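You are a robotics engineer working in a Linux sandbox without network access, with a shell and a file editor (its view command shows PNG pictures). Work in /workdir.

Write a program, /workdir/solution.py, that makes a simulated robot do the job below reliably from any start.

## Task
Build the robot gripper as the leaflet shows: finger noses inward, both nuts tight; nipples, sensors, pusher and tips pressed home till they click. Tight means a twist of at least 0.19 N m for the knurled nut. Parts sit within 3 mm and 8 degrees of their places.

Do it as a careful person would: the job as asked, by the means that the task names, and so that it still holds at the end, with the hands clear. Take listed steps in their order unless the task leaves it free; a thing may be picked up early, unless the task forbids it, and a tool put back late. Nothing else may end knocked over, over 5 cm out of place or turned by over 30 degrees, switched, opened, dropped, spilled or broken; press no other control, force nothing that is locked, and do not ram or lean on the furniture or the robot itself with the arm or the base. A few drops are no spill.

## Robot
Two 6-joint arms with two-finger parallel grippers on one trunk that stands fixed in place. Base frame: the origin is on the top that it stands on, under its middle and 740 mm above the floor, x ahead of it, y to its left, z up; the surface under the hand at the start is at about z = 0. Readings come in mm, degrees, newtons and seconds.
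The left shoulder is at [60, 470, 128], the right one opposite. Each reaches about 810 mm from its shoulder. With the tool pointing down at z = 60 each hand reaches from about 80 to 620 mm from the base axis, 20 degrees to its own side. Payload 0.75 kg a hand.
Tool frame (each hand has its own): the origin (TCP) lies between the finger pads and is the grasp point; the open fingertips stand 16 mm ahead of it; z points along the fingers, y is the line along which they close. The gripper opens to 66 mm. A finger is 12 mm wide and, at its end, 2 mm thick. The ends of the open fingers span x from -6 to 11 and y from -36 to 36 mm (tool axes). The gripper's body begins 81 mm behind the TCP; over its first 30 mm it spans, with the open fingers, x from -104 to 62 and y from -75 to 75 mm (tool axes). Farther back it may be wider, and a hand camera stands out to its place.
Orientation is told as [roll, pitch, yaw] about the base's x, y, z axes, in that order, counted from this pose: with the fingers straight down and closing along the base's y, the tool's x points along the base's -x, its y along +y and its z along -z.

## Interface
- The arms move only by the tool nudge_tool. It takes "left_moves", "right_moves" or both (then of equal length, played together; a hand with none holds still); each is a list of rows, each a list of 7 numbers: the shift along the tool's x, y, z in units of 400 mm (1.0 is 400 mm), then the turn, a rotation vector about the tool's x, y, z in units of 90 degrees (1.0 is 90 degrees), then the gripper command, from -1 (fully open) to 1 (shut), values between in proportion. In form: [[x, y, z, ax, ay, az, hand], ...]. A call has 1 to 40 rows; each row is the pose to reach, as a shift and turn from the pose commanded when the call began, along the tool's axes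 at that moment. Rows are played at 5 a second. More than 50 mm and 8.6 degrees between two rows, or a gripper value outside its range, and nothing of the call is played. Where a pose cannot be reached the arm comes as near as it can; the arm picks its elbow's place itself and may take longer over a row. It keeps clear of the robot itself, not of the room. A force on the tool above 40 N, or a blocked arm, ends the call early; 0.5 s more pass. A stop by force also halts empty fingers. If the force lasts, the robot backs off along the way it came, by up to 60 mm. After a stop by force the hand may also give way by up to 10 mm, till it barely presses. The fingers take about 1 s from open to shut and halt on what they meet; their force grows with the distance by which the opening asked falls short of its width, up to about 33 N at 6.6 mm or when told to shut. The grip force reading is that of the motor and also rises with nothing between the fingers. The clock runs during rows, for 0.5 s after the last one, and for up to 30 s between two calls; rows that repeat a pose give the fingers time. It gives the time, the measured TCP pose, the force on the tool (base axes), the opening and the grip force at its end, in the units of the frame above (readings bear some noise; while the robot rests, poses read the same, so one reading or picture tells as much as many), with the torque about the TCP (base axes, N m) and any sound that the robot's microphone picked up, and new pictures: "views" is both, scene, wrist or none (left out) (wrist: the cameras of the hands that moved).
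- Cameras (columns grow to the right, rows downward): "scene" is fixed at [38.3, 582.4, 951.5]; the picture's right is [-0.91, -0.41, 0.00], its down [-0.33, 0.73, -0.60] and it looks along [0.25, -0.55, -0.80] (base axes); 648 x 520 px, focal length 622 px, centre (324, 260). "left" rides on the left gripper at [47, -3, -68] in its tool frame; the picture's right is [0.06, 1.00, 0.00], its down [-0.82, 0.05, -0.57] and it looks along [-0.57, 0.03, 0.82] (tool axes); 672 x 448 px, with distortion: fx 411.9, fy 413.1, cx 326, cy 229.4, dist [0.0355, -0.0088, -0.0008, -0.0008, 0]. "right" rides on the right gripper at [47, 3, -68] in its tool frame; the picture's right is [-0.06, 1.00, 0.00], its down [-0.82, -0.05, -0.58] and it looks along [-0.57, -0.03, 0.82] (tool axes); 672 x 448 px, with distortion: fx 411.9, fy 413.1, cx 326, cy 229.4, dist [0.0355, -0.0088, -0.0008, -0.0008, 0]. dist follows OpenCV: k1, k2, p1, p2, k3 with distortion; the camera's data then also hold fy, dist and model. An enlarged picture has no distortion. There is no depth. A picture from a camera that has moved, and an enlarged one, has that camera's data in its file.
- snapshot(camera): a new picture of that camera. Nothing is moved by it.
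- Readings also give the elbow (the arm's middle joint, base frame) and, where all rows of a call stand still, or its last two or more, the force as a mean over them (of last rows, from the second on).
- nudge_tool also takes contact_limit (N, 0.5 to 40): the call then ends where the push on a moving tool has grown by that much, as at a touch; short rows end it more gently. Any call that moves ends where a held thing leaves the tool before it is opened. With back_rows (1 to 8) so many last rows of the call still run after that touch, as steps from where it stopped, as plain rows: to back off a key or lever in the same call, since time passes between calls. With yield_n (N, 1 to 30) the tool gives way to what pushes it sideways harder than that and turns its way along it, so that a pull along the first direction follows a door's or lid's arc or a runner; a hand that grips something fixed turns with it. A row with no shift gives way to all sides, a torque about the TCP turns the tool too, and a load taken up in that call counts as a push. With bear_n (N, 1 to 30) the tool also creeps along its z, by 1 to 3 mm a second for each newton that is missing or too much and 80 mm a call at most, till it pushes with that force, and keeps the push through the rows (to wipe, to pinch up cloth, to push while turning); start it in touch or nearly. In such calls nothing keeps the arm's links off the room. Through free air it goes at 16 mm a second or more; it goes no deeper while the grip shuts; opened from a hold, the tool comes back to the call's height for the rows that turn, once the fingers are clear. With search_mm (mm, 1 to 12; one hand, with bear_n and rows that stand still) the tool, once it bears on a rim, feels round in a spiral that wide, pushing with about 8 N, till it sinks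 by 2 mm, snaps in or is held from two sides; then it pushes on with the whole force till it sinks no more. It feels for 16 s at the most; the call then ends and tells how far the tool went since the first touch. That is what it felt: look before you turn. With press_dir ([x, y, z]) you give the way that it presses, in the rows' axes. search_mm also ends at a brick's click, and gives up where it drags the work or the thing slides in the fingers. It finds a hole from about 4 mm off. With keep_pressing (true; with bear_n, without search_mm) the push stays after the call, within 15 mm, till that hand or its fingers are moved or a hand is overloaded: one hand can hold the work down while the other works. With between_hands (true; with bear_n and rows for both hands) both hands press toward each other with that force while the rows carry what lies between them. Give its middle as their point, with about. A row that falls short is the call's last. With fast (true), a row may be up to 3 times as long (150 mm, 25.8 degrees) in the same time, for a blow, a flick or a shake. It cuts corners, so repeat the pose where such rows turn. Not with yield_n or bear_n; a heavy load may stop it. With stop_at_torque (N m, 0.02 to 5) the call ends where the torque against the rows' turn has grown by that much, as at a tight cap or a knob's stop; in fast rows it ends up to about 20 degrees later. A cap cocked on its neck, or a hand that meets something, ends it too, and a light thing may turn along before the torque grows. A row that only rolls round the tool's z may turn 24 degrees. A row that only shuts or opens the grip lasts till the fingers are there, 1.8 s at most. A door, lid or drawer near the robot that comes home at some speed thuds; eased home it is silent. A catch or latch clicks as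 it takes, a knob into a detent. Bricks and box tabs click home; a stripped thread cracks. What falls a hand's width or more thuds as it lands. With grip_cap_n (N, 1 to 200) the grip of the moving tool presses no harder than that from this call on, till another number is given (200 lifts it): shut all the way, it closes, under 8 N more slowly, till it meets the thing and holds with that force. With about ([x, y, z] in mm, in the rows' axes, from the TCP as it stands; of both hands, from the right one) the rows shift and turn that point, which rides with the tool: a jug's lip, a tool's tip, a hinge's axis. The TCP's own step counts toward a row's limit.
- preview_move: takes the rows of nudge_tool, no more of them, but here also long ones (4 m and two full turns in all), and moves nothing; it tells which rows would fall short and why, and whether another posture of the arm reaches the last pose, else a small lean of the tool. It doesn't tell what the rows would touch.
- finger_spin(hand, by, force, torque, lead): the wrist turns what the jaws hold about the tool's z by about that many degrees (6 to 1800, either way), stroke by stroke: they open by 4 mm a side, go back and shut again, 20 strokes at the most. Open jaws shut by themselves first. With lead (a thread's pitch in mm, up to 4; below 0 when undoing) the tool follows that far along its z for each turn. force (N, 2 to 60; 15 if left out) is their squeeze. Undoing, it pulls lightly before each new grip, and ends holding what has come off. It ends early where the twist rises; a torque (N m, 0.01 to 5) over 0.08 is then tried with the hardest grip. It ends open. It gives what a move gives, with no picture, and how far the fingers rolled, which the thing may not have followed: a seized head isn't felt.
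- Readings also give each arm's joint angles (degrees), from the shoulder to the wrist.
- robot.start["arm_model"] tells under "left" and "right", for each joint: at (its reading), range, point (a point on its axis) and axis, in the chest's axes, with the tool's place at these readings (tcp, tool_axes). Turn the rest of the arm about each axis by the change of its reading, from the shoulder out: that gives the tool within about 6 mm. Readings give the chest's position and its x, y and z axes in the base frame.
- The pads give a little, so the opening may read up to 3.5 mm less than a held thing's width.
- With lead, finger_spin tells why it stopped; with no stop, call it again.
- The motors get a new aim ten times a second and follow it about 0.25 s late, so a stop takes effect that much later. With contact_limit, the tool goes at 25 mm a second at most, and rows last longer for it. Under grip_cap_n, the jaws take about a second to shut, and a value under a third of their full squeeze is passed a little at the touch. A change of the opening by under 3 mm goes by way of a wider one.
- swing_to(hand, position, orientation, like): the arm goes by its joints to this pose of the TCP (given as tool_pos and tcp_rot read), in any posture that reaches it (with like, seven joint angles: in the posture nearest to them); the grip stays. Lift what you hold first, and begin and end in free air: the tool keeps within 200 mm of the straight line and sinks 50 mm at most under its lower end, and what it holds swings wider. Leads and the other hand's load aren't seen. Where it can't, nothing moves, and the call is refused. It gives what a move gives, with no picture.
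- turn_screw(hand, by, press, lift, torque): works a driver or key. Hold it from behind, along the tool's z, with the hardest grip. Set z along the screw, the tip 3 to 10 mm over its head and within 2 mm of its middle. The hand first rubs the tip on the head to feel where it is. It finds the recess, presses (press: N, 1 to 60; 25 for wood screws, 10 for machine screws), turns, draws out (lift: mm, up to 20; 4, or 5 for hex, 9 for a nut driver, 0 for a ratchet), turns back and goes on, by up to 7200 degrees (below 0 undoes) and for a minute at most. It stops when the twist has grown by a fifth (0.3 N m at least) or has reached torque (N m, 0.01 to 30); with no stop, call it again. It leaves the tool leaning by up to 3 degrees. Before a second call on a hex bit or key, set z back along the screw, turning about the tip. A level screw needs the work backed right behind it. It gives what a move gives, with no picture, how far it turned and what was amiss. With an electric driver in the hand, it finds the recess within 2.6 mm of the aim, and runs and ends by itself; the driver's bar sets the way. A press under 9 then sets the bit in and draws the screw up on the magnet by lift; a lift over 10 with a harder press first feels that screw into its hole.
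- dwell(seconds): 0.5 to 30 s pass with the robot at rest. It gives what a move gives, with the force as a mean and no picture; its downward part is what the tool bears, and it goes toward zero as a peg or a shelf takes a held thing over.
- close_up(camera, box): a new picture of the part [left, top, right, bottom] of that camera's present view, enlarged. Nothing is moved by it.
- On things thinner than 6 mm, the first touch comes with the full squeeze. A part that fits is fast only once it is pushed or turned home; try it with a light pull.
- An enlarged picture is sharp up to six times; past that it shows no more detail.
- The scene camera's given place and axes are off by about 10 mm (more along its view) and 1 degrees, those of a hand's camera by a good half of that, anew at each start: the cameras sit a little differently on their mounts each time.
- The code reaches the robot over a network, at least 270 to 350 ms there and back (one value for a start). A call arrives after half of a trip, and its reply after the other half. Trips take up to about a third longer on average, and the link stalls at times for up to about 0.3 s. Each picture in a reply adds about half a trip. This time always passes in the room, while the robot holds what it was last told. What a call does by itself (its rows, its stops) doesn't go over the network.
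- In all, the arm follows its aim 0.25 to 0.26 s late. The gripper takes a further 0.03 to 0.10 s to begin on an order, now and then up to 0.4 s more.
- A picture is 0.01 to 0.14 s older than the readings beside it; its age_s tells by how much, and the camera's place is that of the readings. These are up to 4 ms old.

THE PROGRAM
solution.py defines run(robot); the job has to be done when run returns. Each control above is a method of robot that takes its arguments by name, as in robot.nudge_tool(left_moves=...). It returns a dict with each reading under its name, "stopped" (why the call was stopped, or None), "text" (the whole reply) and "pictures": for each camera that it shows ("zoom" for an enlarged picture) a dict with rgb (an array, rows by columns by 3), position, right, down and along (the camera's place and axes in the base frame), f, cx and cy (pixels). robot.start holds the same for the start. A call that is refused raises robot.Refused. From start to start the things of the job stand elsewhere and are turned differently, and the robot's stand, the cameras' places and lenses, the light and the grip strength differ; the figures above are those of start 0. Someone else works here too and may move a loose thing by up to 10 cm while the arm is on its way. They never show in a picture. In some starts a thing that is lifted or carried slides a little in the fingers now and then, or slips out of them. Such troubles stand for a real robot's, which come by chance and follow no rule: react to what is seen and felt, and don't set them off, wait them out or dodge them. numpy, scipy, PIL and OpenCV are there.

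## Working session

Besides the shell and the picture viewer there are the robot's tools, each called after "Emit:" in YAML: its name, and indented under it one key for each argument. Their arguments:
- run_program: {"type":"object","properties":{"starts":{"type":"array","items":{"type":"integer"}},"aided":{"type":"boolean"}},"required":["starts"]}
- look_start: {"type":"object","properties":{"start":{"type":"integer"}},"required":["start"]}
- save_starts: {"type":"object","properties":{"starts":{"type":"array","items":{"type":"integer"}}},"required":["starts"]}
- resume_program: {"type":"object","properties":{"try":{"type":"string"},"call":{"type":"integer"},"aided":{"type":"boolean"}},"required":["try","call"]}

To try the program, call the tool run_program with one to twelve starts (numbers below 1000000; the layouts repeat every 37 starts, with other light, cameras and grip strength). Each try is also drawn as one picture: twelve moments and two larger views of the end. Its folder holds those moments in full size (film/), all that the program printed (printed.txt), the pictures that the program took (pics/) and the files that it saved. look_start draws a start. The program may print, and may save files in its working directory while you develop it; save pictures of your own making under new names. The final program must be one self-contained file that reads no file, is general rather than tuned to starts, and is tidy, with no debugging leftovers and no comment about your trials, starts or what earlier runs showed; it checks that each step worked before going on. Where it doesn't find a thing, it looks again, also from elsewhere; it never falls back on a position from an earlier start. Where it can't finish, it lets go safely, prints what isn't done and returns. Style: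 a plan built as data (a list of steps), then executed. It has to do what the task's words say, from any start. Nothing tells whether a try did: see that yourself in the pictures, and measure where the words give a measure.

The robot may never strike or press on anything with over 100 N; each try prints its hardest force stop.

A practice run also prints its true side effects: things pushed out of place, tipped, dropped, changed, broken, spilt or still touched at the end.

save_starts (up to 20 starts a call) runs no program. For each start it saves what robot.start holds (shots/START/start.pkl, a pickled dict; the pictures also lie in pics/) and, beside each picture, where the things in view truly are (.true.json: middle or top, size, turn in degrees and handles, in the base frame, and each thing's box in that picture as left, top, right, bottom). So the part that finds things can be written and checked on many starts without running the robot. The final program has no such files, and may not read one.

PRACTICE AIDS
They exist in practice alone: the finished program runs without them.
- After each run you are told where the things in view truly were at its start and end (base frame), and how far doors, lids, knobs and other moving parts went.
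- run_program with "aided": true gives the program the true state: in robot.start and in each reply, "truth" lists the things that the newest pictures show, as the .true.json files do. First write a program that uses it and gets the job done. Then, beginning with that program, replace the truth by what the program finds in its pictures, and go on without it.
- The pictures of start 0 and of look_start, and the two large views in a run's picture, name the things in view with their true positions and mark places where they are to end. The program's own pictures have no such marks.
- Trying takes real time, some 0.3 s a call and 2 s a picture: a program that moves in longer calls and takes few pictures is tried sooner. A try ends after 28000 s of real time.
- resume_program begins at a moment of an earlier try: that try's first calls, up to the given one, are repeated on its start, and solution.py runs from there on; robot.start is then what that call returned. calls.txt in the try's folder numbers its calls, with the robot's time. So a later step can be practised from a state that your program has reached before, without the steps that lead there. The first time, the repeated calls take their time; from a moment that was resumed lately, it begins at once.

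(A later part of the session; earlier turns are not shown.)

```bash
cd /workdir && wc -l src/*.py && cat src/a_geom.py src/b_parts.py
```

```text
   273 src/a_geom.py
    94 src/b_parts.py
   247 src/c_view.py
   127 src/d_kin.py
   345 src/e_world.py
   212 src/f_arm.py
    21 src/g_survey.py
   209 src/h_plan.py
   563 src/i_job.py
    76 src/x2.py
  2167 total
"""Builds the robot gripper of the leaflet with two soft arms and their hand cameras.

Lengths are in mm and angles in degrees; poses are 4 x 4 matrices.
"""
import itertools
from collections import Counter
from dataclasses import dataclass, replace
from functools import cache, cached_property

import cv2
import numpy as np
from scipy.linalg import block_diag
from scipy.optimize import lsq_linear
from scipy.spatial import ConvexHull
from scipy.spatial.transform import Rotation

# ---------------------------------------------------------------- geometry

UP = np.array([0.0, 0.0, 1.0])
RAD = np.pi / 180


def turn(vector):
    """Rotation matrix of a rotation vector."""
    return cv2.Rodrigues(np.asarray(vector, float) * RAD)[0]


def turn_vector(matrix):
    return Rotation.from_matrix(matrix[:3, :3]).as_rotvec(degrees=True)


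def pose(position=(0, 0, 0), rotation=None):
    result = np.eye(4)
    result[:3, 3] = position
    if rotation is not None:
        result[:3, :3] = rotation
    return result


def flat_pose(x, y, z=0.0, yaw=0.0):
    return pose((x, y, z), turn((0, 0, yaw)))


def inverse(frame):
    return pose(-frame[:3, :3].T @ frame[:3, 3], frame[:3, :3].T)


def apply(frame, points):
    return np.asarray(points, float) @ frame[:3, :3].T + frame[:3, 3]


def shifted(frame, shift):
    return pose(frame[:3, 3] + shift, frame[:3, :3])


def nudged(frame, twist):
    """The frame after a shift and a turn along its own axes."""
    return frame @ pose(twist[:3], turn(twist[3:]))


def twist_between(first, second):
    step = inverse(first) @ second
    return np.r_[step[:3, 3], turn_vector(step)]


def retell(frame):
    """The matrix that tells a twist of the outer axes along the axes of this frame."""
    result = np.zeros((6, 6))
    result[:3, :3] = result[3:, 3:] = frame[:3, :3].T
    result[:3, 3:] = frame[:3, :3].T @ np.cross(frame[:3, 3], np.eye(3)) * RAD
    return result


def spread(*deviations):
    """The covariance of independent errors."""
    return np.diag(np.square(np.array(deviations, float)))


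def yaw_of(frame):
    return np.degrees(np.arctan2(frame[1, 0] - frame[0, 1], frame[0, 0] + frame[1, 1]))


def levelled(frame, height=0.0):
    return flat_pose(frame[0, 3], frame[1, 3], height, yaw_of(frame))


def lean_of(frame):
    return np.degrees(np.arccos(np.clip(frame[2, 2], -1, 1)))


def length(vectors):
    return np.linalg.norm(vectors, axis=-1)


def unit(vectors):
    return vectors / np.maximum(length(vectors), 1e-9)[..., None]


def turn_onto(first, second):
    """The smallest rotation that takes one direction to another."""
    axis = np.cross(first, second)
    if length(axis) < 1e-9:
        axis = np.cross(first, (1.0, 0.0, 0.01))
    return turn(unit(axis) * np.degrees(np.arccos(np.clip(np.dot(first, second), -1, 1))))


# ---------------------------------------------------------------- shapes

def polygon(radius, corners, x=0.0, y=0.0):
    angles = np.arange(corners) * 2 * np.pi / corners
    return np.c_[x + radius * np.cos(angles), y + radius * np.sin(angles)]


def rectangle(size_x, size_y, x=0.0, y=0.0):
    return np.array([(1, 1), (-1, 1), (-1, -1), (1, -1)]) * (size_x / 2, size_y / 2) + (x, y)


def at_height(outline, z):
    return np.c_[outline, np.full(len(outline), float(z))]


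def moved_edges(frame, rows):
    """Rows of a point and a direction each, told in the outer axes."""
    return np.c_[apply(frame, rows[:, :3]), rows[:, 3:] @ frame[:3, :3].T]


class Shape:
    """Convex solids, and the edges of them that a camera can see."""

    FACES = 14

    def __init__(self):
        self.members = [(self, pose())]
        self.solids, self.lines, self.circles, self.cones = [], [], [], []
        self.planes = np.zeros((0, self.FACES, 4))
        self.corners = np.zeros((0, 3))
        self._creases = {}

    @property
    def rest(self):
        """The pose of the part itself, which may lie tipped, in this shape."""
        return self.members[0][1]

    @property
    def is_round(self):
        return all(not shape.lines and abs(frame[2, 2]) > 0.99 for shape, frame in self.members)

    def solid(self, corners, planes=None):
        if planes is None:
            planes = np.unique(ConvexHull(corners).equations.round(4), axis=0)
        self.planes = np.r_[self.planes, np.resize(planes, (1, self.FACES, 4))]
        self.solids.append(corners)
        self.corners = np.r_[self.corners, corners]
        self.middle = (self.corners.min(0) + self.corners.max(0)) / 2
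        self.radius = length(self.corners - self.middle).max()
        return self

    def loop(self, outline, z):
        corners = at_height(outline, z)
        self.lines += zip(corners, np.roll(corners, 1, 0))
        return self

    def prism(self, outline, low, high, top=None):
        top = outline if top is None else top
        self.lines += zip(at_height(outline, low), at_height(top, high))
        if top is outline:
            self.loop(outline, low)
        return self.loop(top, high).solid(np.r_[at_height(outline, low), at_height(top, high)])

    def lathe(self, profile, x=0.0, y=0.0):
        """A turned body, from its (radius, height) pairs."""
        self.circles += [(x, y, z, r) for r, z in profile]
        for (r0, z0), (r1, z1) in zip(profile, profile[1:]):
            if z1 > z0:
                self.cones.append((x, y, r0, z0, r1, z1))
                self.solid(np.r_[at_height(polygon(r0, 12, x, y), z0),
                                 at_height(polygon(r1, 12, x, y), z1)])
        return self

    def holes(self, radius, z, places):
        self.circles += [(x, y, z, radius) for x, y in places]
        return self

    def distances(self, points):
        """About how far each point (own frame) is from the shape; below zero inside it."""
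        return (self.planes[..., :3] @ points.T + self.planes[..., 3:]).max(1).min(0)

    def hides(self, points, eye, grow=-0.12):
        """Which of the points this shape hides from the eye (both in its own frame)."""
        hidden = np.zeros(len(points), bool)
        rays = unit(points - eye)
        near = length(np.cross(rays, self.middle - eye)) < self.radius + abs(grow) + 1
        if near.any():
            normals = self.planes[..., :3].reshape(-1, 3).astype(np.float32)
            offsets = (self.planes[..., 3].ravel() - grow).astype(np.float32)
            shape = (-1,) + self.planes.shape[:2]
            start = (points[near].astype(np.float32) @ normals.T + offsets).reshape(shape)
            slope = (normals @ eye.astype(np.float32) + offsets).reshape(shape) - start
            crossing = -start / np.where(abs(slope) < 1e-6, np.float32(1e-6), slope)
            inward = slope <= -1e-6
            enter = np.where(inward, crossing, 0).max(2).clip(0)
            leave = np.where(inward, 1, crossing).min(2).clip(None, 1)
            hidden[near] = (enter < leave).any(1)
        return hidden

    @staticmethod
    def _along(lines, spacing):
        rows = [np.zeros((0, 6))]
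        for start, end in lines:
            count = int(round(length(end - start) / spacing))
            if count:
                share = (np.arange(count)[:, None] + 0.5) / count
                rows.append(np.c_[start + share * (end - start),
                                  np.tile(unit(end - start), (count, 1))])
        return np.concatenate(rows)

    def _own_creases(self, spacing):
        rows = [self._along(self.lines, spacing)]
        for x, y, z, radius in self.circles:
            ring = polygon(1, max(6, int(2 * np.pi * radius / spacing)))
            rows.append(np.c_[at_height(ring * radius + (x, y), z),
                              at_height(ring[:, ::-1] * (-1, 1), 0)])
        return np.concatenate(rows)

    def _own_outlines(self, eye, spacing):
        outlines = []
        for x, y, r0, z0, r1, z1 in self.cones:
            reach = np.hypot(eye[0] - x, eye[1] - y)
            radius = r0 + (r1 - r0) * (eye[2] - z0) / (z1 - z0)
            if abs(radius) < reach:
                for side in (-1, 1):
                    angle = np.arctan2(eye[1] - y, eye[0] - x) + side * np.arccos(radius / reach)
                    c, s = np.cos(angle), np.sin(angle)
                    outlines.append((np.array([x + r0 * c, y + r0 * s, z0]),
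                                     np.array([x + r1 * c, y + r1 * s, z1])))
        return self._along(outlines, spacing)

    def creases(self, spacing):
        if spacing not in self._creases:
            self._creases[spacing] = np.concatenate(
                [moved_edges(frame, shape._own_creases(spacing)) for shape, frame in self.members])
        return self._creases[spacing]

    def edges(self, eye, spacing):
        """Points on the edges and on the outlines for this eye, and their directions."""
        spacing = 2 ** (round(2 * np.log2(spacing)) / 2)
        rows = np.concatenate([self.creases(spacing)] + [
            moved_edges(frame, shape._own_outlines(apply(inverse(frame), eye), spacing))
            for shape, frame in self.members])
        return rows[:, :3], rows[:, 3:]

    @cached_property
    def centre_of_mass(self):
        axes = np.linspace(self.corners.min(0), self.corners.max(0), 41)[1::2]
        grid = np.array(list(itertools.product(*axes.T)))
        return grid[self.distances(grid) < 0].mean(0)


def group(members):
    """Several shapes, each at its frame, taken as one."""
    whole = Shape()
    whole.members = members
    for shape, frame in members:
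        for corners, planes in zip(shape.solids, shape.planes):
            whole.solid(apply(frame, corners), planes @ inverse(frame))
    return whole


def tipped(shape, down):
    """The shape on the table, with this direction of its own pointing down."""
    rotation = turn_onto(down, -UP)
    centre = rotation @ shape.centre_of_mass
    return group([(shape, pose((-centre[0], -centre[1], (shape.corners @ down).max()), rotation))])

# ---------------------------------------------------------------- the parts

STUD_X, DOWEL_X, SLIDE_X, STACK_Y, PORT_Y = 74, 42, 33, 22, -32
FLANGE_TOP, STUD_TOP = 14, 74
FINGER_PIN_X = 12.3


def pair(x, y=0):
    return [(-x, y), (x, y)]


def flange_shape():
    shape = Shape().prism(rectangle(184, 100), 0.2, FLANGE_TOP - 0.2)
    shape.holes(4.15, FLANGE_TOP - 0.2, pair(21, PORT_Y) + pair(63, PORT_Y) + pair(DOWEL_X, STACK_Y))
    for x, y in pair(STUD_X, STACK_Y):
        shape.lathe([(2.9, FLANGE_TOP), (2.9, STUD_TOP - 1.2), (1.8, STUD_TOP)], x, y)
    return shape.lathe([(6, FLANGE_TOP), (6, 20.8), (4.9, 21.9)], 0, STACK_Y)


def plate_shape(height, bore, window=None):
    shape = Shape().prism(rectangle(172, 46), 0, height)
    shape.holes(3.55, height, pair(STUD_X)).holes(bore, height, [(0, 0)])
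    if window is None:
        return shape.holes(4.4, height, pair(DOWEL_X))
    for x, y in pair(SLIDE_X):
        shape.loop(rectangle(*window, x, y), height)
    return shape


def finger_shape():
    shape = Shape().prism(rectangle(24, 24), 0, 30.3).loop(rectangle(24, 24), 15.5)
    shape.loop(rectangle(15, 15), 0)
    shape.prism(rectangle(32.7, 24, 4.35), 30.3, 39.9)
    return shape.lathe([(3, 40), (3, 47), (2, 48)], FINGER_PIN_X)


def leaflet_shape():
    shape = Shape()
    face = np.array([(0, -210, 0), (0, 210, 0), (130, 210, 282), (130, -210, 282)], float)
    shape.lines += zip(face, np.roll(face, 1, 0))
    return shape.solid(np.r_[face, face[:2] + (195, 0, 0)])


SHAPES = {
    "leaflet": leaflet_shape(),
    "trunk": Shape().lathe([(56, 0), (56, 40), (42, 40), (42, 100), (25, 100), (25, 600)]),
    "mount": Shape().prism(polygon(109, 16)[1::2], 0, 9).lathe([(68, 9), (68, 82), (55, 82), (55, 160)]),
    "flange": flange_shape(),
    "rack": Shape().prism(rectangle(111.7, 73.7), 0, 16).holes(
        4.1, 16, list(itertools.product((-38, 0, 38), (-19, 19)))),
    "housing": plate_shape(24, 15.9),
    "guide": plate_shape(14, 7.05, (39.7, 25.6)),
    "cover": plate_shape(8.7, 7.05, (26, 16.2)),
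    "sensor": Shape().lathe([(3, 0), (4, 1), (4, 10), (7, 10), (7, 27), (6, 28), (4, 28), (4, 35),
                             (3, 36)]),
    "nipple": Shape().lathe([(3, 0), (3.95, 1), (3.95, 10)]).prism(polygon(8.6, 6), 10, 22).lathe(
        [(3.5, 22), (3.5, 26), (4.6, 26), (3.2, 33)]),
    "ring": Shape().lathe([(13, 0), (13, 10), (6.5, 10)]),
    "pin": Shape().lathe([(3, 0), (4, 1), (4, 28.5), (2.55, 30)]),
    "piston": Shape().lathe([(15.5, 0.3), (15.5, 2.7), (15.5, 5.8), (15.5, 11), (6, 11), (6, 38.5),
                             (4.7, 39.9), (3, 39.9), (3, 47), (2, 48)]),
    "slide": Shape().prism(rectangle(38, 24), 0, 8.7).prism(rectangle(14.1, 14.1), 8.7, 34.4).prism(
        rectangle(14.1, 14.1), 34.4, 35.9, rectangle(11.1, 11.1)),
    "pusher": Shape().lathe([(3.2, 0), (9, 0), (9, 12.9), (7, 14.9)]),
    "nut": Shape().lathe([(3.25, 0), (7, 0), (7, 6), (13, 6), (13, 18), (3.25, 18)]),
    "finger": finger_shape(),
    "tip": Shape().lathe([(3.2, 0), (8, 0), (8, 18.1), (6, 20.1)]),
}

SYMMETRY = {"flange": 360, "leaflet": 360, "finger": 360, "rack": 180, "housing": 180, "guide": 180,
            "cover": 180, "slide": 180, "nipple": 60}
LARGE = {"flange": 1, "rack": 1, "housing": 1, "guide": 1, "cover": 1}
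SMALL = {"sensor": 2, "nipple": 2, "ring": 1, "pin": 2, "piston": 1, "slide": 2, "pusher": 1,
         "nut": 2, "finger": 2, "tip": 2}
TINTS = {"housing": (0.11, 1.0), "guide": (-0.4, -0.6), "nipple": (0.22, 0.7), "sensor": (-0.45, 0.3),
         "ring": (0.5, 0.55), "tip": (0.9, 0.0)}
WEIGHTS = {"housing": 4.5, "guide": 2.5, "cover": 1.7, "slide": 0.8, "finger": 0.7}  # newtons


@cache
def rests(kind):
    """The part's shapes as it may come to rest on the table, the upright one first."""
    shape, found = SHAPES[kind], {}
    corners = shape.corners - shape.centre_of_mass
    rocked = unit(at_height(polygon(0.4, 12), 1))
    for down in ConvexHull(corners).equations[:, :3]:
        steady = (corners @ turn_onto(UP, down) @ rocked.T).max(0).min() > (corners @ down).max()
        if steady and down[2] > -0.99 and (kind != "ring" or down[2] < 0.99):
            if shape.is_round:
                down = np.array([length(down[:2]), 0, down[2]])
            side = round(np.degrees(np.arctan2(down[1], down[0] + 1e-6))) % SYMMETRY.get(kind, 360)
            found.setdefault((round(down[2], 2), side), down)
    return [shape] + [tipped(shape, down) for down in found.values()]
```

```bash
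cd /workdir && cat src/e_world.py
```

```text
# ---------------------------------------------------------------- the map of the table

JITTER = spread(0.3, 0.3, 0.3, 0.1, 0.1, 0.1)
FLAT = [0, 1, 5]


@dataclass(eq=False)
class Thing:
    """Something on the table; `evidence` tells how well the pictures bore it out."""
    kind: str
    place: np.ndarray
    shape: Shape = None
    evidence: float = 0.0

    def __post_init__(self):
        self.shape = self.shape or SHAPES[self.kind]

    @property
    def body(self):
        return self.place @ self.shape.rest

    @property
    def spot(self):
        return self.place[:2, 3]

    def distances(self, points):
        return self.shape.distances(apply(inverse(self.place), points))


def gap_between(shape, place, things):
    """The least distance of the shape at this place from any of the things, up to 30."""
    gap, back, corners = 30.0, inverse(place), apply(place, shape.corners)
    for thing in things:
        middle = apply(thing.place, thing.shape.middle)
        if shape.distances(apply(back, [middle]))[0] - thing.shape.radius < gap:
            edges = apply(back @ thing.place, thing.shape.creases(4.0)[:, :3])
            gap = min(gap, shape.distances(edges).min(), thing.distances(corners).min())
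    return gap


class Shot(Picture):
    """A picture of a hand camera, with the readings that go with it."""

    def __init__(self, data, chain, joints, opening):
        super().__init__(data)
        self.chain, self.joints = chain, joints
        self.jaws = jaws_shape(opening)
        self.blocked = self.cover([(self.jaws, inverse(chain.mount))], 5)
        self.sightings = {}
        self.refresh()

    def refresh(self):
        self.camera = self.chain.camera(self.joints)
        self.slopes = self.chain.camera_slopes(self.joints)

    def frame(self, thing):
        return inverse(self.camera) @ thing.place

    def ground(self, pixels, height=0.0):
        """Where the pixels' rays come down to this height."""
        rays = self.rays(pixels) @ self.camera[:3, :3].T
        return self.camera[:3, 3] + rays * (height - self.camera[2, 3]) / np.minimum(rays[..., 2:], -0.05)

    def share(self, thing):
        """How much of the thing lies in the free part of the picture."""
        seen = apply(self.frame(thing), thing.shape.creases(4.0)[:, :3])
        return float(np.mean(self.shows(self.project(seen)) & (seen[:, 2] > 15)))

    def before(self, thing, things):
        """The (shape, frame) pairs of the things that may hide some of this one."""
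        ray = apply(self.frame(thing), thing.shape.middle)
        others = [(other.shape, self.frame(other)) for other in things if other is not thing]
        return [(shape, frame) for shape, frame in others
                if length(np.cross(unit(ray), apply(frame, shape.middle))) < shape.radius + thing.shape.radius]

    @cached_property
    def grey(self):
        """The colour of the bare table."""
        return np.median(self.colours(~self.blocked)[::17], 0)

    def coloured_like(self, kind, mask):
        """The share of the masked pixels that have the colour of this kind of thing."""
        logs = np.log((self.colours(mask) + 8) / (self.grey + 8))
        tint = np.array(TINTS.get(kind, (0, 0)))
        alike = length(logs[:, :2] - logs[:, 1:] - tint) < 0.15 + 0.35 * length(tint)
        if kind in ("cover", "rack", "pusher"):
            alike &= logs[:, 1] > -0.1 if kind == "pusher" else logs[:, 1] < -0.2
        return alike.sum() / max(len(alike), 1)

    def blobs(self, things, gap):
        """The clusters of edges on the table that none of the things explains."""
        busy = (self.gradient[0] > 2.0) & ~self.blocked
        busy &= ~self.cover([(thing.shape, self.frame(thing)) for thing in things], 5)
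        _, labels, stats, _ = cv2.connectedComponentsWithStats(busy.astype(np.uint8))
        busy &= stats[labels, cv2.CC_STAT_AREA] > 10
        brush = cv2.getStructuringElement(cv2.MORPH_ELLIPSE, (gap, gap))
        count, labels = cv2.connectedComponents(cv2.dilate(busy.astype(np.uint8), brush))
        for label in range(1, count):
            mask = busy & (labels == label)
            pixels = np.argwhere(mask)[:, ::-1]
            points = self.ground(pixels, 15)
            slant = length(points - self.camera[:3, 3]) / self.camera[2, 3]
            usable = (slant < 1.75) & (abs(points[:, 0] - 320) < 400) & (abs(points[:, 1]) < 600)
            if usable.sum() > 40:
                spot, radius = cv2.minEnclosingCircle(points[usable, :2].astype(np.float32))
                whole = self.shows(np.argwhere(labels == label)[:, ::-1], 1).all()
                yield Blob(self, np.nonzero(mask), np.array(spot), radius, slant.mean() + (not whole))


@dataclass
class Blob:
    shot: Shot
    mask: tuple
    spot: np.ndarray
    radius: float
    awkwardness: float


class Map:
    """The places of the things and the errors of the arms, fitted to all sightings together."""

    def __init__(self, chains):
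        self.chains = list(chains)
        self.things, self.shots, self.jaw_sightings, self.failed_grasps = [], [], [], []
        self.counts = {**LARGE, **SMALL}
        self.built = SHAPES["flange"]
        self.fixtures = [Thing("trunk", pose())]
        self.fixtures += [Thing("mount", flat_pose(*chain.shoulder[:2])) for chain in self.chains]
        self.adjust()

    def columns(self):
        sizes = [len(chain.errors) for chain in self.chains] + [3] * len(self.things)
        blocks = np.split(np.arange(sum(sizes)), np.cumsum(sizes)[:-1])
        return dict(zip(self.chains + self.things, blocks)), sum(sizes)

    def adjust(self, rounds=2):
        self.index, size = self.columns()
        for _ in range(rounds):
            stiffness, pull = np.eye(size) / 30 ** 2, np.zeros(size)
            for columns, slopes, weights, errors in self._terms():
                stiffness[np.ix_(columns, columns)] += slopes.T @ weights @ slopes
                pull[columns] += slopes.T @ weights @ errors
            self.covariance = np.linalg.inv(stiffness)
            step = self.covariance @ pull
            for chain in self.chains:
                chain.errors = chain.errors + step[self.index[chain]]
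            for thing in self.things:
                x, y, yaw = step[self.index[thing]]
                thing.place = thing.place @ flat_pose(x, y, 0, yaw)
            for shot in self.shots:
                shot.refresh()

    def _terms(self):
        for chain in self.chains:
            yield self.index[chain], np.eye(len(chain.errors)), np.diag(chain.DOUBTS ** -2), -chain.errors
        for chain, frame, weights in self.jaw_sightings:
            yield (self.index[chain][12:], -retell(inverse(chain.mount)), weights,
                   twist_between(inverse(chain.mount), frame))
        for shot in self.shots:
            if shot.sightings:
                yield self._shot_term(shot)

    def _shot_term(self, shot):
        things = list(shot.sightings)
        by_camera = np.vstack([-retell(shot.frame(thing)) for thing in things])
        errors = [twist_between(shot.frame(thing), shot.sightings[thing][0]) for thing in things]
        trust = [shot.sightings[thing][1] for thing in things]
        weights = block_diag(*trust)
        for _ in range(3):
            gain = np.linalg.solve(by_camera.T @ weights @ by_camera + np.linalg.inv(JITTER), by_camera.T @ weights)
            rests = errors - (by_camera @ gain @ np.ravel(errors)).reshape(-1, 6)
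            reduced = weights - weights @ by_camera @ gain
            weights = block_diag(*(own / (1 + rest @ own @ rest / 30) for own, rest in zip(trust, rests)))
        columns = np.concatenate([self.index[item] for item in [shot.chain] + things])
        slopes = np.c_[by_camera @ shot.slopes, np.kron(np.eye(len(things)), np.eye(6)[:, FLAT])]
        return columns, slopes, reduced, np.ravel(errors)

    def slack(self, shot, thing, shift=0.5, yaw=0.5):
        """The covariance of where the thing is expected in the shot, if it may be so far off."""
        by_camera = -retell(shot.frame(thing))
        columns, slopes = self.index[shot.chain], by_camera @ shot.slopes
        if thing in self.index:
            columns, slopes = np.r_[columns, self.index[thing]], np.c_[slopes, np.eye(6)[:, FLAT]]
        return (slopes @ self.covariance[np.ix_(columns, columns)] @ slopes.T
                + by_camera @ JITTER @ by_camera.T + spread(shift, shift, 0.1, 0.05, 0.05, yaw))

    def see_jaws(self, data, chain, opening):
        """Finds from the fingers' outline how the camera sits on its mount."""
        picture, shape = Picture(data), jaws_shape(opening)
        anchor = inverse(chain.mount)
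        slack = retell(anchor) @ spread(*chain.DOUBTS[12:]) @ retell(anchor).T
        fits = []
        for depth in range(-15, 16, 5):
            frame = shifted(anchor, (0, 0, depth))
            for _, shift in picture.likely_shifts(shape, frame, 70, 3, count=1):
                moved = shifted(frame, np.r_[shift * frame[2, 3] / picture.focal, 0])
                fits.append(picture.fit(shape, moved, slack, (14, 10, 6, 4, 2.5, 1.5), anchor=anchor))
        best = max(fits, key=lambda match: match.quality)
        if best.quality > 0.5:
            self.jaw_sightings.append((chain, *best.sighting()))
            self.adjust()

    @property
    def everything(self):
        return self.things + self.fixtures

    def match(self, shot, thing, shift=1.0, yaw=1.0):
        """Looks for the thing where the map expects it."""
        return shot.seek(thing.shape, shot.frame(thing), self.slack(shot, thing, shift, yaw),
                         shot.before(thing, self.everything))

    def sight(self, shot, thing):
        shot.sightings.pop(thing, None)
        if shot.share(thing) > (0.3 if thing.kind in LARGE else 0.7):
            found = self.match(shot, thing)
            if found.quality > 0.6:
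                shot.sightings[thing] = found.sighting()
        return thing in shot.sightings

    def of_kind(self, kind):
        return [thing for thing in self.things if thing.kind == kind]

    def missing(self, kinds):
        return [kind for kind in kinds if len(self.of_kind(kind)) < self.counts[kind]]

    def is_free(self, spot):
        point = np.array([[*spot, 5.0]])
        return all(thing.distances(point)[0] > 5 for thing in self.everything)

    def guess(self, blob, kind, shape):
        """The best match of this shape to the blob, or None if it is no such thing."""
        shot, mixed = blob.shot, len(shape.members) > 1
        if blob.radius < 0.35 * shape.radius or shot.coloured_like(kind, blob.mask) < 0.03:
            return None
        trial = Thing(kind, flat_pose(*blob.spot), shape)
        slack = self.slack(shot, trial, min(abs(blob.radius - shape.radius), 90) / 3 + 3, 10)
        yaws = 360 if abs(shape.rest[2, 2]) < 0.99 else SYMMETRY.get(kind, 0)
        match = shot.seek(shape, shot.frame(trial), slack, shot.before(trial, self.everything), yaws, 4)
        trial.place = shot.camera @ match.frame
        colour = shot.coloured_like(kind, shot.cover([(shape, match.frame)], -1) & ~shot.blocked)
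        shown = shot.share(trial) * len(match.points) / (len(shot.outline(shape, match.frame)[0]) + 1)
        if kind in LARGE and not mixed:
            likely = match.quality > 0.7 and colour > 0.65
        else:
            likely = match.quality > 0.55 and (mixed or colour > 0.4)
        log2('  large', kind, round(match.quality, 2), round(colour, 2), round(shown, 2)) if kind in LARGE and match.quality > 0.65 else 0
        if likely and shown > 0.65 and length(trial.spot - blob.spot) < blob.radius + 5:
            return match
        return None

    def discover_large(self, shot):
        for kind in self.missing(LARGE):
            shape = self.built if kind == "flange" else SHAPES[kind]
            for blob in shot.blobs(self.everything, 25):
                match = self.guess(blob, kind, shape)
                thing = match and Thing(kind, levelled(shot.camera @ match.frame), shape)
                if thing and gap_between(shape, thing.place, self.everything) > -4:
                    self.things.append(thing)
                    if shot in self.shots:
                        shot.sightings[thing] = match.sighting()
                        self.sight_everywhere(thing)
                    break

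    def sight_everywhere(self, thing):
        self.adjust()
        for shot in sorted(self.shots, key=lambda shot: -shot.share(thing)):
            if thing not in shot.sightings and self.sight(shot, thing):
                self.adjust()

    def identify(self, blob, forms, shots):
        """The thing that explains the blob best, judged in several shots; None if there is none."""
        options = []
        for kind, shape in forms:
            match = self.guess(blob, kind, shape)
            if match:
                thing = Thing(kind, levelled(blob.shot.camera @ match.frame), shape)
                views = [shot for shot in shots if shot is not blob.shot and shot.share(thing) > 0.9]
                views.sort(key=lambda shot: length(shot.camera[:2, 3] - thing.spot))
                matches = [self.match(shot, thing, 1, 2) for shot in views[:3]]
                matches = [match] + [view for view in matches if len(view.points) > 10]
                thing.evidence = np.mean([view.evidence for view in matches])
                log2('    ?', blob.spot.round(), round(blob.radius), kind, round(lean_of(shape.rest)), thing.spot.round(), round(thing.evidence, 1), [round(view.quality, 2) for view in matches])
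                if np.mean([view.quality for view in matches]) > 0.58:
                    options.append(thing)
        return max(options, key=lambda option: option.evidence, default=None)

    def discover_small(self, shots, forms):
        """Explains the blobs by these (kind, shape) pairs; of too many of a kind the best are kept."""
        blobs = [blob for shot in shots for blob in shot.blobs(self.everything, 9)]
        for blob in sorted(blobs, key=lambda blob: blob.awkwardness + blob.radius / 100):
            if blob.radius < 70 and self.is_free(blob.spot):
                thing = self.identify(blob, forms, shots)
                if thing and self.is_free(thing.spot):
                    self.things.append(thing)
        for kind in SMALL:
            for thing in sorted(self.of_kind(kind), key=lambda thing: -thing.evidence)[self.counts[kind]:]:
                self.things.remove(thing)

    def discover_missing(self, shots):
        for _ in range(2):
            forms = [(kind, shape) for kind in self.missing(SMALL) for shape in rests(kind)]
            if forms:
                self.discover_small(shots, forms)

    def study(self):
        """Finds the large things, which calibrate the arms, and then the small ones."""
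        for _ in range(2):
            for shot in self.shots:
                self.discover_large(shot)
            for thing in self.things:
                self.sight_everywhere(thing)
        leaflet = self.fixtures[-1]
        views = sorted(self.shots, key=lambda shot: -shot.share(leaflet))[:7]
        twists = [twist_between(shot.frame(leaflet), shot.seek(
            leaflet.shape, shot.frame(leaflet), spread(8, 8, 0.5, 0.1, 0.1, 1.5)).frame) for shot in views]
        leaflet.place = levelled(nudged(leaflet.place, np.median(twists, 0)))
        self.discover_small(self.shots, [(kind, SHAPES[kind]) for kind in SMALL])
        self.discover_missing(self.shots)
        for shot, thing in itertools.product(self.shots, self.things):
            self.sight(shot, thing)
        self.adjust(3)
        self.shots = []

    def review(self, shots):
        """Forgets the things that these shots do not bear out, and looks in them for all that are missing."""
        for thing in list(self.things):
            views = [self.match(shot, thing) for shot in shots
                     if shot.share(thing) > (0.5 if thing.kind in LARGE else 0.9)]
            qualities = [view.quality for view in views if len(view.points) > 15]
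            if qualities and np.mean(qualities) < 0.5:
                log('    forget', thing.kind, thing.spot.round(), np.round(qualities, 2))
                self.things.remove(thing)
        for shot in shots:
            self.discover_large(shot)
        self.discover_missing(shots)

    def find_leaflet(self, data):
        picture, shape, camera = Picture(data), SHAPES["leaflet"], camera_pose(data)
        best = max((picture.seek(shape, inverse(camera) @ flat_pose(x, y), spread(25, 25, 10, 1, 1, 4))
                    for x in (470, 560, 650) for y in (-200, -100, 0, 100, 200, 300)),
                   key=lambda match: match.evidence)
        place = camera @ best.frame
        ray = place[:3, 3] - camera[:3, 3]
        self.fixtures.append(Thing("leaflet", levelled(shifted(place, -ray * place[2, 3] / ray[2]))))
```

```bash
cd /workdir && cat src/g_survey.py src/h_plan.py
```

```text
SURVEY = [(180, 15, 0, -15), (300, -5, 30, -15), (360, 5, 0, 0), (360, 25, -30, -15), (420, 35, 30, -15),
          (420, 35, -30, -15), (440, 48, -60, 10), (420, 55, -30, -15), (300, 45, -150, -15),
          (300, 65, 0, 0), (470, 65, 120, -15), (360, 65, 150, -15), (300, 45, 120, -15),
          (240, 35, 150, -15)]
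PARKED = (200, 0)


def survey(robot, arms):
    table = Map(arm.chain for arm in arms)
    for arm in arms:
        arm.swing(arm.polar(*PARKED))
    table.find_leaflet(robot.snapshot(camera="scene")["pictures"]["scene"])
    for arm in arms:
        table.see_jaws(robot.snapshot(camera=arm.side)["pictures"][arm.side], arm.chain, arm.opening)
        for view in SURVEY:
            arm.swing(arm.polar(*view))
            table.shots.append(arm.look())
        arm.swing(arm.polar(*PARKED))
    table.study()
    return table


# ---------------------------------------------------------------- choosing grasps

PINCH = np.array([2.5, 0.0, 11.5])  # where the pads meet a part, in the tool's frame
HOVER = 40.0
SLIGHT_LEANS = (0, 10, 20)
ALL_LEANS = (0, 12, -12, 24, -24, 35, -35, 44, -44, 50)


@dataclass(frozen=True)
class Hold:
    """Where a part may be pinched: a point, the width there and the ways the camera may face."""
    point: tuple
    width: float
    yaws: tuple = tuple(range(0, 360, 15))
    cost: float = 0.0


HOLDS = {
    "sensor": [Hold((0, 0, 21), 14)],
    "nipple": [Hold((0, 0, 18.5), 14.9, tuple(range(0, 360, 60))),
               Hold((0, 0, 18.5), 17.2, tuple(range(30, 360, 60)), 4.0)],
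    "ring": [Hold((0, 0, 6), 26)],
    "pin": [Hold((0, 0, 21.5), 8)],
    "housing": [Hold((0, 0, 16), 46, (0, 180))],
    "piston": [Hold((0, 0, 22), 12)],
    "guide": [Hold((0, 0, 8), 46, (0, 180))],
    "slide": [Hold((0, 0, 19), 14, (0, 90, 180, 270))],
    "cover": [Hold((0, 0, 5.8), 46, (0, 180))],
    "pusher": [Hold((0, 0, 8.5), 18)],
    "nut": [Hold((0, 0, 12), 26)],
    "finger": [Hold((0, 0, 24), 24, (0, 180)), Hold((4.35, 0, 35), 32.7, (90, 270), 0.5)],
    "tip": [Hold((0, 0, 12), 16)],
}


@cache
def hand_shape(opening):
    """All of the hand that may touch something: fingers, camera, body and wrist."""
    shape = Shape()
    for blade in jaws_shape(opening).solids[::2]:
        shape.solid(blade)
    for side in (1, -1):
        shape.prism(rectangle(50, 38, 0, side * (opening / 2 + 27)), -81, -27)
    shape.prism(rectangle(44, 44, 48), -115, -54)
    shape.prism(rectangle(84, 154), -150, -78)
    shape.prism(rectangle(70, 54, -71), -145, -84)
    return shape.prism(rectangle(110, 110), -260, -150)


def clearance(tool):
    """How high the lowest corner of the hand is over the table."""
    return apply(tool, hand_shape(0).corners)[:, 2].min()


@dataclass
class Carry:
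    """One move of a part: the arm, the tool's pose in the part's frame, and how the part is left."""
    arm: Arm
    grasp: np.ndarray
    width: float
    goal: Thing
    cost: float


def cheapest(carries):
    return min(filter(None, carries), key=lambda carry: carry.cost, default=None)


def alike(thing):
    """The thing in each turn in which it looks and works the same."""
    step = SYMMETRY.get(thing.kind, 15) if abs(thing.body[2, 2]) > 0.99 else 360
    return [replace(thing, place=thing.place @ flat_pose(0, 0, 0, yaw)) for yaw in range(0, 360, step)]


def grasps(thing, leans):
    """(Tool pose in the part's frame, width, cost) of each way to take it with level jaws."""
    for hold, lean in itertools.product(HOLDS[thing.kind], leans):
        for yaw in hold.yaws:
            across = thing.body[:3, :3] @ turn((0, 0, yaw))[:, 1]
            rotation = tool_rotation(np.degrees(np.arctan2(-across[0], across[1])), lean)
            tool = pose(apply(thing.body, hold.point), rotation) @ pose(-PINCH)
            rise = max(thing.place[2, 3] + 1.0 - clearance(tool), 0)
            if abs(across[2]) < 0.05 and rise < 4:
                yield inverse(thing.body) @ shifted(tool, UP * rise), hold.width, hold.cost + abs(lean) / 12


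def more_upright(thing):
    """The shapes in which a tipped part may be let go so that it ends nearer to upright."""
    upright, down = SHAPES[thing.kind], -thing.shape.rest[2, :3]
    shapes = [shape for shape in rests(thing.kind) if lean_of(shape.rest) < lean_of(thing.body) - 40]
    if down[2] < 0.99:
        side = unit(down * (1, 1, 0))
        foot = upright.corners[upright.corners[:, 2] < 0.5] - upright.centre_of_mass
        slant = 0.5 * np.arctan2((foot @ side).max(), upright.centre_of_mass[2])
        shapes.append(tipped(upright, side * np.sin(slant) - UP * np.cos(slant)))
    return sorted(shapes, key=lambda shape: lean_of(shape.rest))


class Planner:
    """Weighs the ways to move one thing among the others."""

    def __init__(self, table, thing):
        self.thing = thing
        self.obstacles = [other for other in table.everything if other is not thing]
        self.failed_grasps = table.failed_grasps
        self.landmarks = np.array([fixture.spot for fixture in table.fixtures])
        self.known, self.asked = {}, {}

    def strain(self, arm, tool, opening, lift=HOVER):
        """How awkward the pose is; infinite where the arm cannot go there and that much higher."""
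        key = arm.side, opening, lift, (tool.round(2) + 0.0).tobytes()
            self.known[key] = np.inf
            joints = arm.chain.joints(tool)
            if joints[2] > JOINT_LOW[2] and abs(joints[3]) < JOINT_HIGH[3] + 10 and clearance(tool) > 0:
                margin = min(arm.margin(tool), arm.margin(shifted(tool, UP * lift)))
                gap = gap_between(hand_shape(opening), tool, self.obstacles) if margin > 0 else 0
                if gap > 1.5:
                    stretch = max(62 - joints[2], 0)
                    failures = sum(length(twist_between(tool, failed)) < 20 for failed in self.failed_grasps)
                    self.known[key] = (15 / (margin + 4) + 8 / gap + stretch / 5 + abs(joints[5]) / 300
                                       + arm.crowding(tool) ** 2 / 600 + 4 * failures)

    def is_allowed(self, arm, tool):
        """Whether the robot lets the hand come down to this pose."""
        key = arm.side, (tool.round(2) + 0.0).tobytes()
        if key not in self.asked:
            self.asked[key] = not any(arm.is_held_off(arm.raised(tool, height)) for height in (0, 20, 45, 75))
        return self.asked[key]

    def carry(self, arm, thing, goals, lift=HOVER, leans=ALL_LEANS):
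        """The easiest carry of the thing to one of the goals, or None."""
        best = Carry(arm, None, 0, None, np.inf)
        for grasp, width, cost in grasps(thing, leans):
            start = cost + self.strain(arm, thing.body @ grasp, width + 14) if cost < best.cost - 1 else np.inf
            for goal in goals if start < best.cost - 0.5 else []:
                total = start + self.strain(arm, goal.body @ grasp, width + 8, lift)
                if total < best.cost and all(self.is_allowed(arm, end.body @ grasp) for end in (thing, goal)):
                    best = Carry(arm, grasp, width, goal, total)
        return best if best.goal else None

    def free_spots(self, giver, taker):
        """Bare spots that suit both arms, the best first; the table is sure to reach as far as its fixtures."""
        low, high = self.landmarks.min(0) + 50, self.landmarks.max(0) - 50
        grid = np.array([(x, y, 5.0) for x in np.arange(low[0], high[0], 12) for y in np.arange(low[1], high[1], 12)])
        inside = np.minimum(grid[:, :2] - low, high - grid[:, :2]).min(1)
        room = np.min([other.distances(grid) for other in self.obstacles] + [inside + 90], 0)
        room -= length(self.thing.shape.corners[:, :2]).max()
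        far_giver, far_taker = (length(grid[:, :2] - arm.chain.shoulder[:2]) for arm in (giver, taker))
        wanted = 45 if self.thing.body[2, 2] > 0.99 else 150
        score = (np.minimum(room, wanted) - 0.5 * np.maximum(far_taker - 520, 0)
                 - 0.2 * np.maximum(far_giver - 540, 0) - 0.02 * length(grid[:, :2] - self.thing.spot)
                 - 0.5 * np.maximum(170 - length(grid[:, :2]), 0))
        usable = (room > 14) & (far_taker < 580) & (far_giver < 660) & (np.minimum(far_giver, far_taker) > 280)
        for _ in range(10):
            if usable.any():
                spot = grid[np.where(usable, score, -np.inf).argmax()]
                usable &= length(grid - spot) > 40
                yield spot[:2]

    def turned(self, spot, shape, step=30):
        """The thing in this shape at the spot, in each turn that makes a difference."""
        span = SYMMETRY.get(self.thing.kind, 1) if abs(shape.rest[2, 2]) > 0.99 else 360
        return [Thing(self.thing.kind, flat_pose(*spot, 0, yaw), shape) for yaw in range(0, span, step)]

    def relay(self, giver, taker, onward):
        """The giver's carry to a spot from where the taker can go on; onward(taker, thing) plans that."""
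        found = []
        if length(self.thing.spot - giver.chain.shoulder[:2]) < 740:
            for spot in self.free_spots(giver, taker):
                for stop in self.turned(spot, self.thing.shape):
                    second = onward(taker, stop)
                    first = second and self.carry(giver, self.thing, alike(stop))
                    if first:
                        found.append(replace(first, cost=first.cost + second.cost + 1))
                if len({tuple(carry.goal.spot) for carry in found}) >= 3:
                    break
        return cheapest(found)

    def first_carry(self, arms, takers, onward, easy):
        """The carry that `onward` plans if it is easy; else the better of it and a way by another spot."""
        direct = cheapest(onward(arm, self.thing) for arm in takers)
        if direct and direct.cost < easy:
            return direct
        return cheapest([direct] + [self.relay(giver, taker, onward) for giver in arms for taker in takers])

    def toward_seat(self, arms, seats, lift):
        def onward(arm, thing):
            return self.carry(arm, thing, seats, lift, SLIGHT_LEANS)

        takers = [arm for arm in arms if length(seats[0].spot - arm.chain.shoulder[:2]) < 640]
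        return self.first_carry(arms, takers, onward, 6)

    def toward_upright(self, arms):
        shapes = more_upright(self.thing)
        spots = {arm: list(self.free_spots(arm, arm))[:4] for arm in arms}

        def onward(arm, thing):
            for shape in shapes:
                goals = [goal for spot in spots[arm] for stop in self.turned(spot, shape, 15) for goal in alike(stop)]
                carry = self.carry(arm, thing, goals)
                if carry:
                    return replace(carry, cost=carry.cost + lean_of(shape.rest) / 10)
            return None

        return self.first_carry(arms, arms, onward, 25)
```

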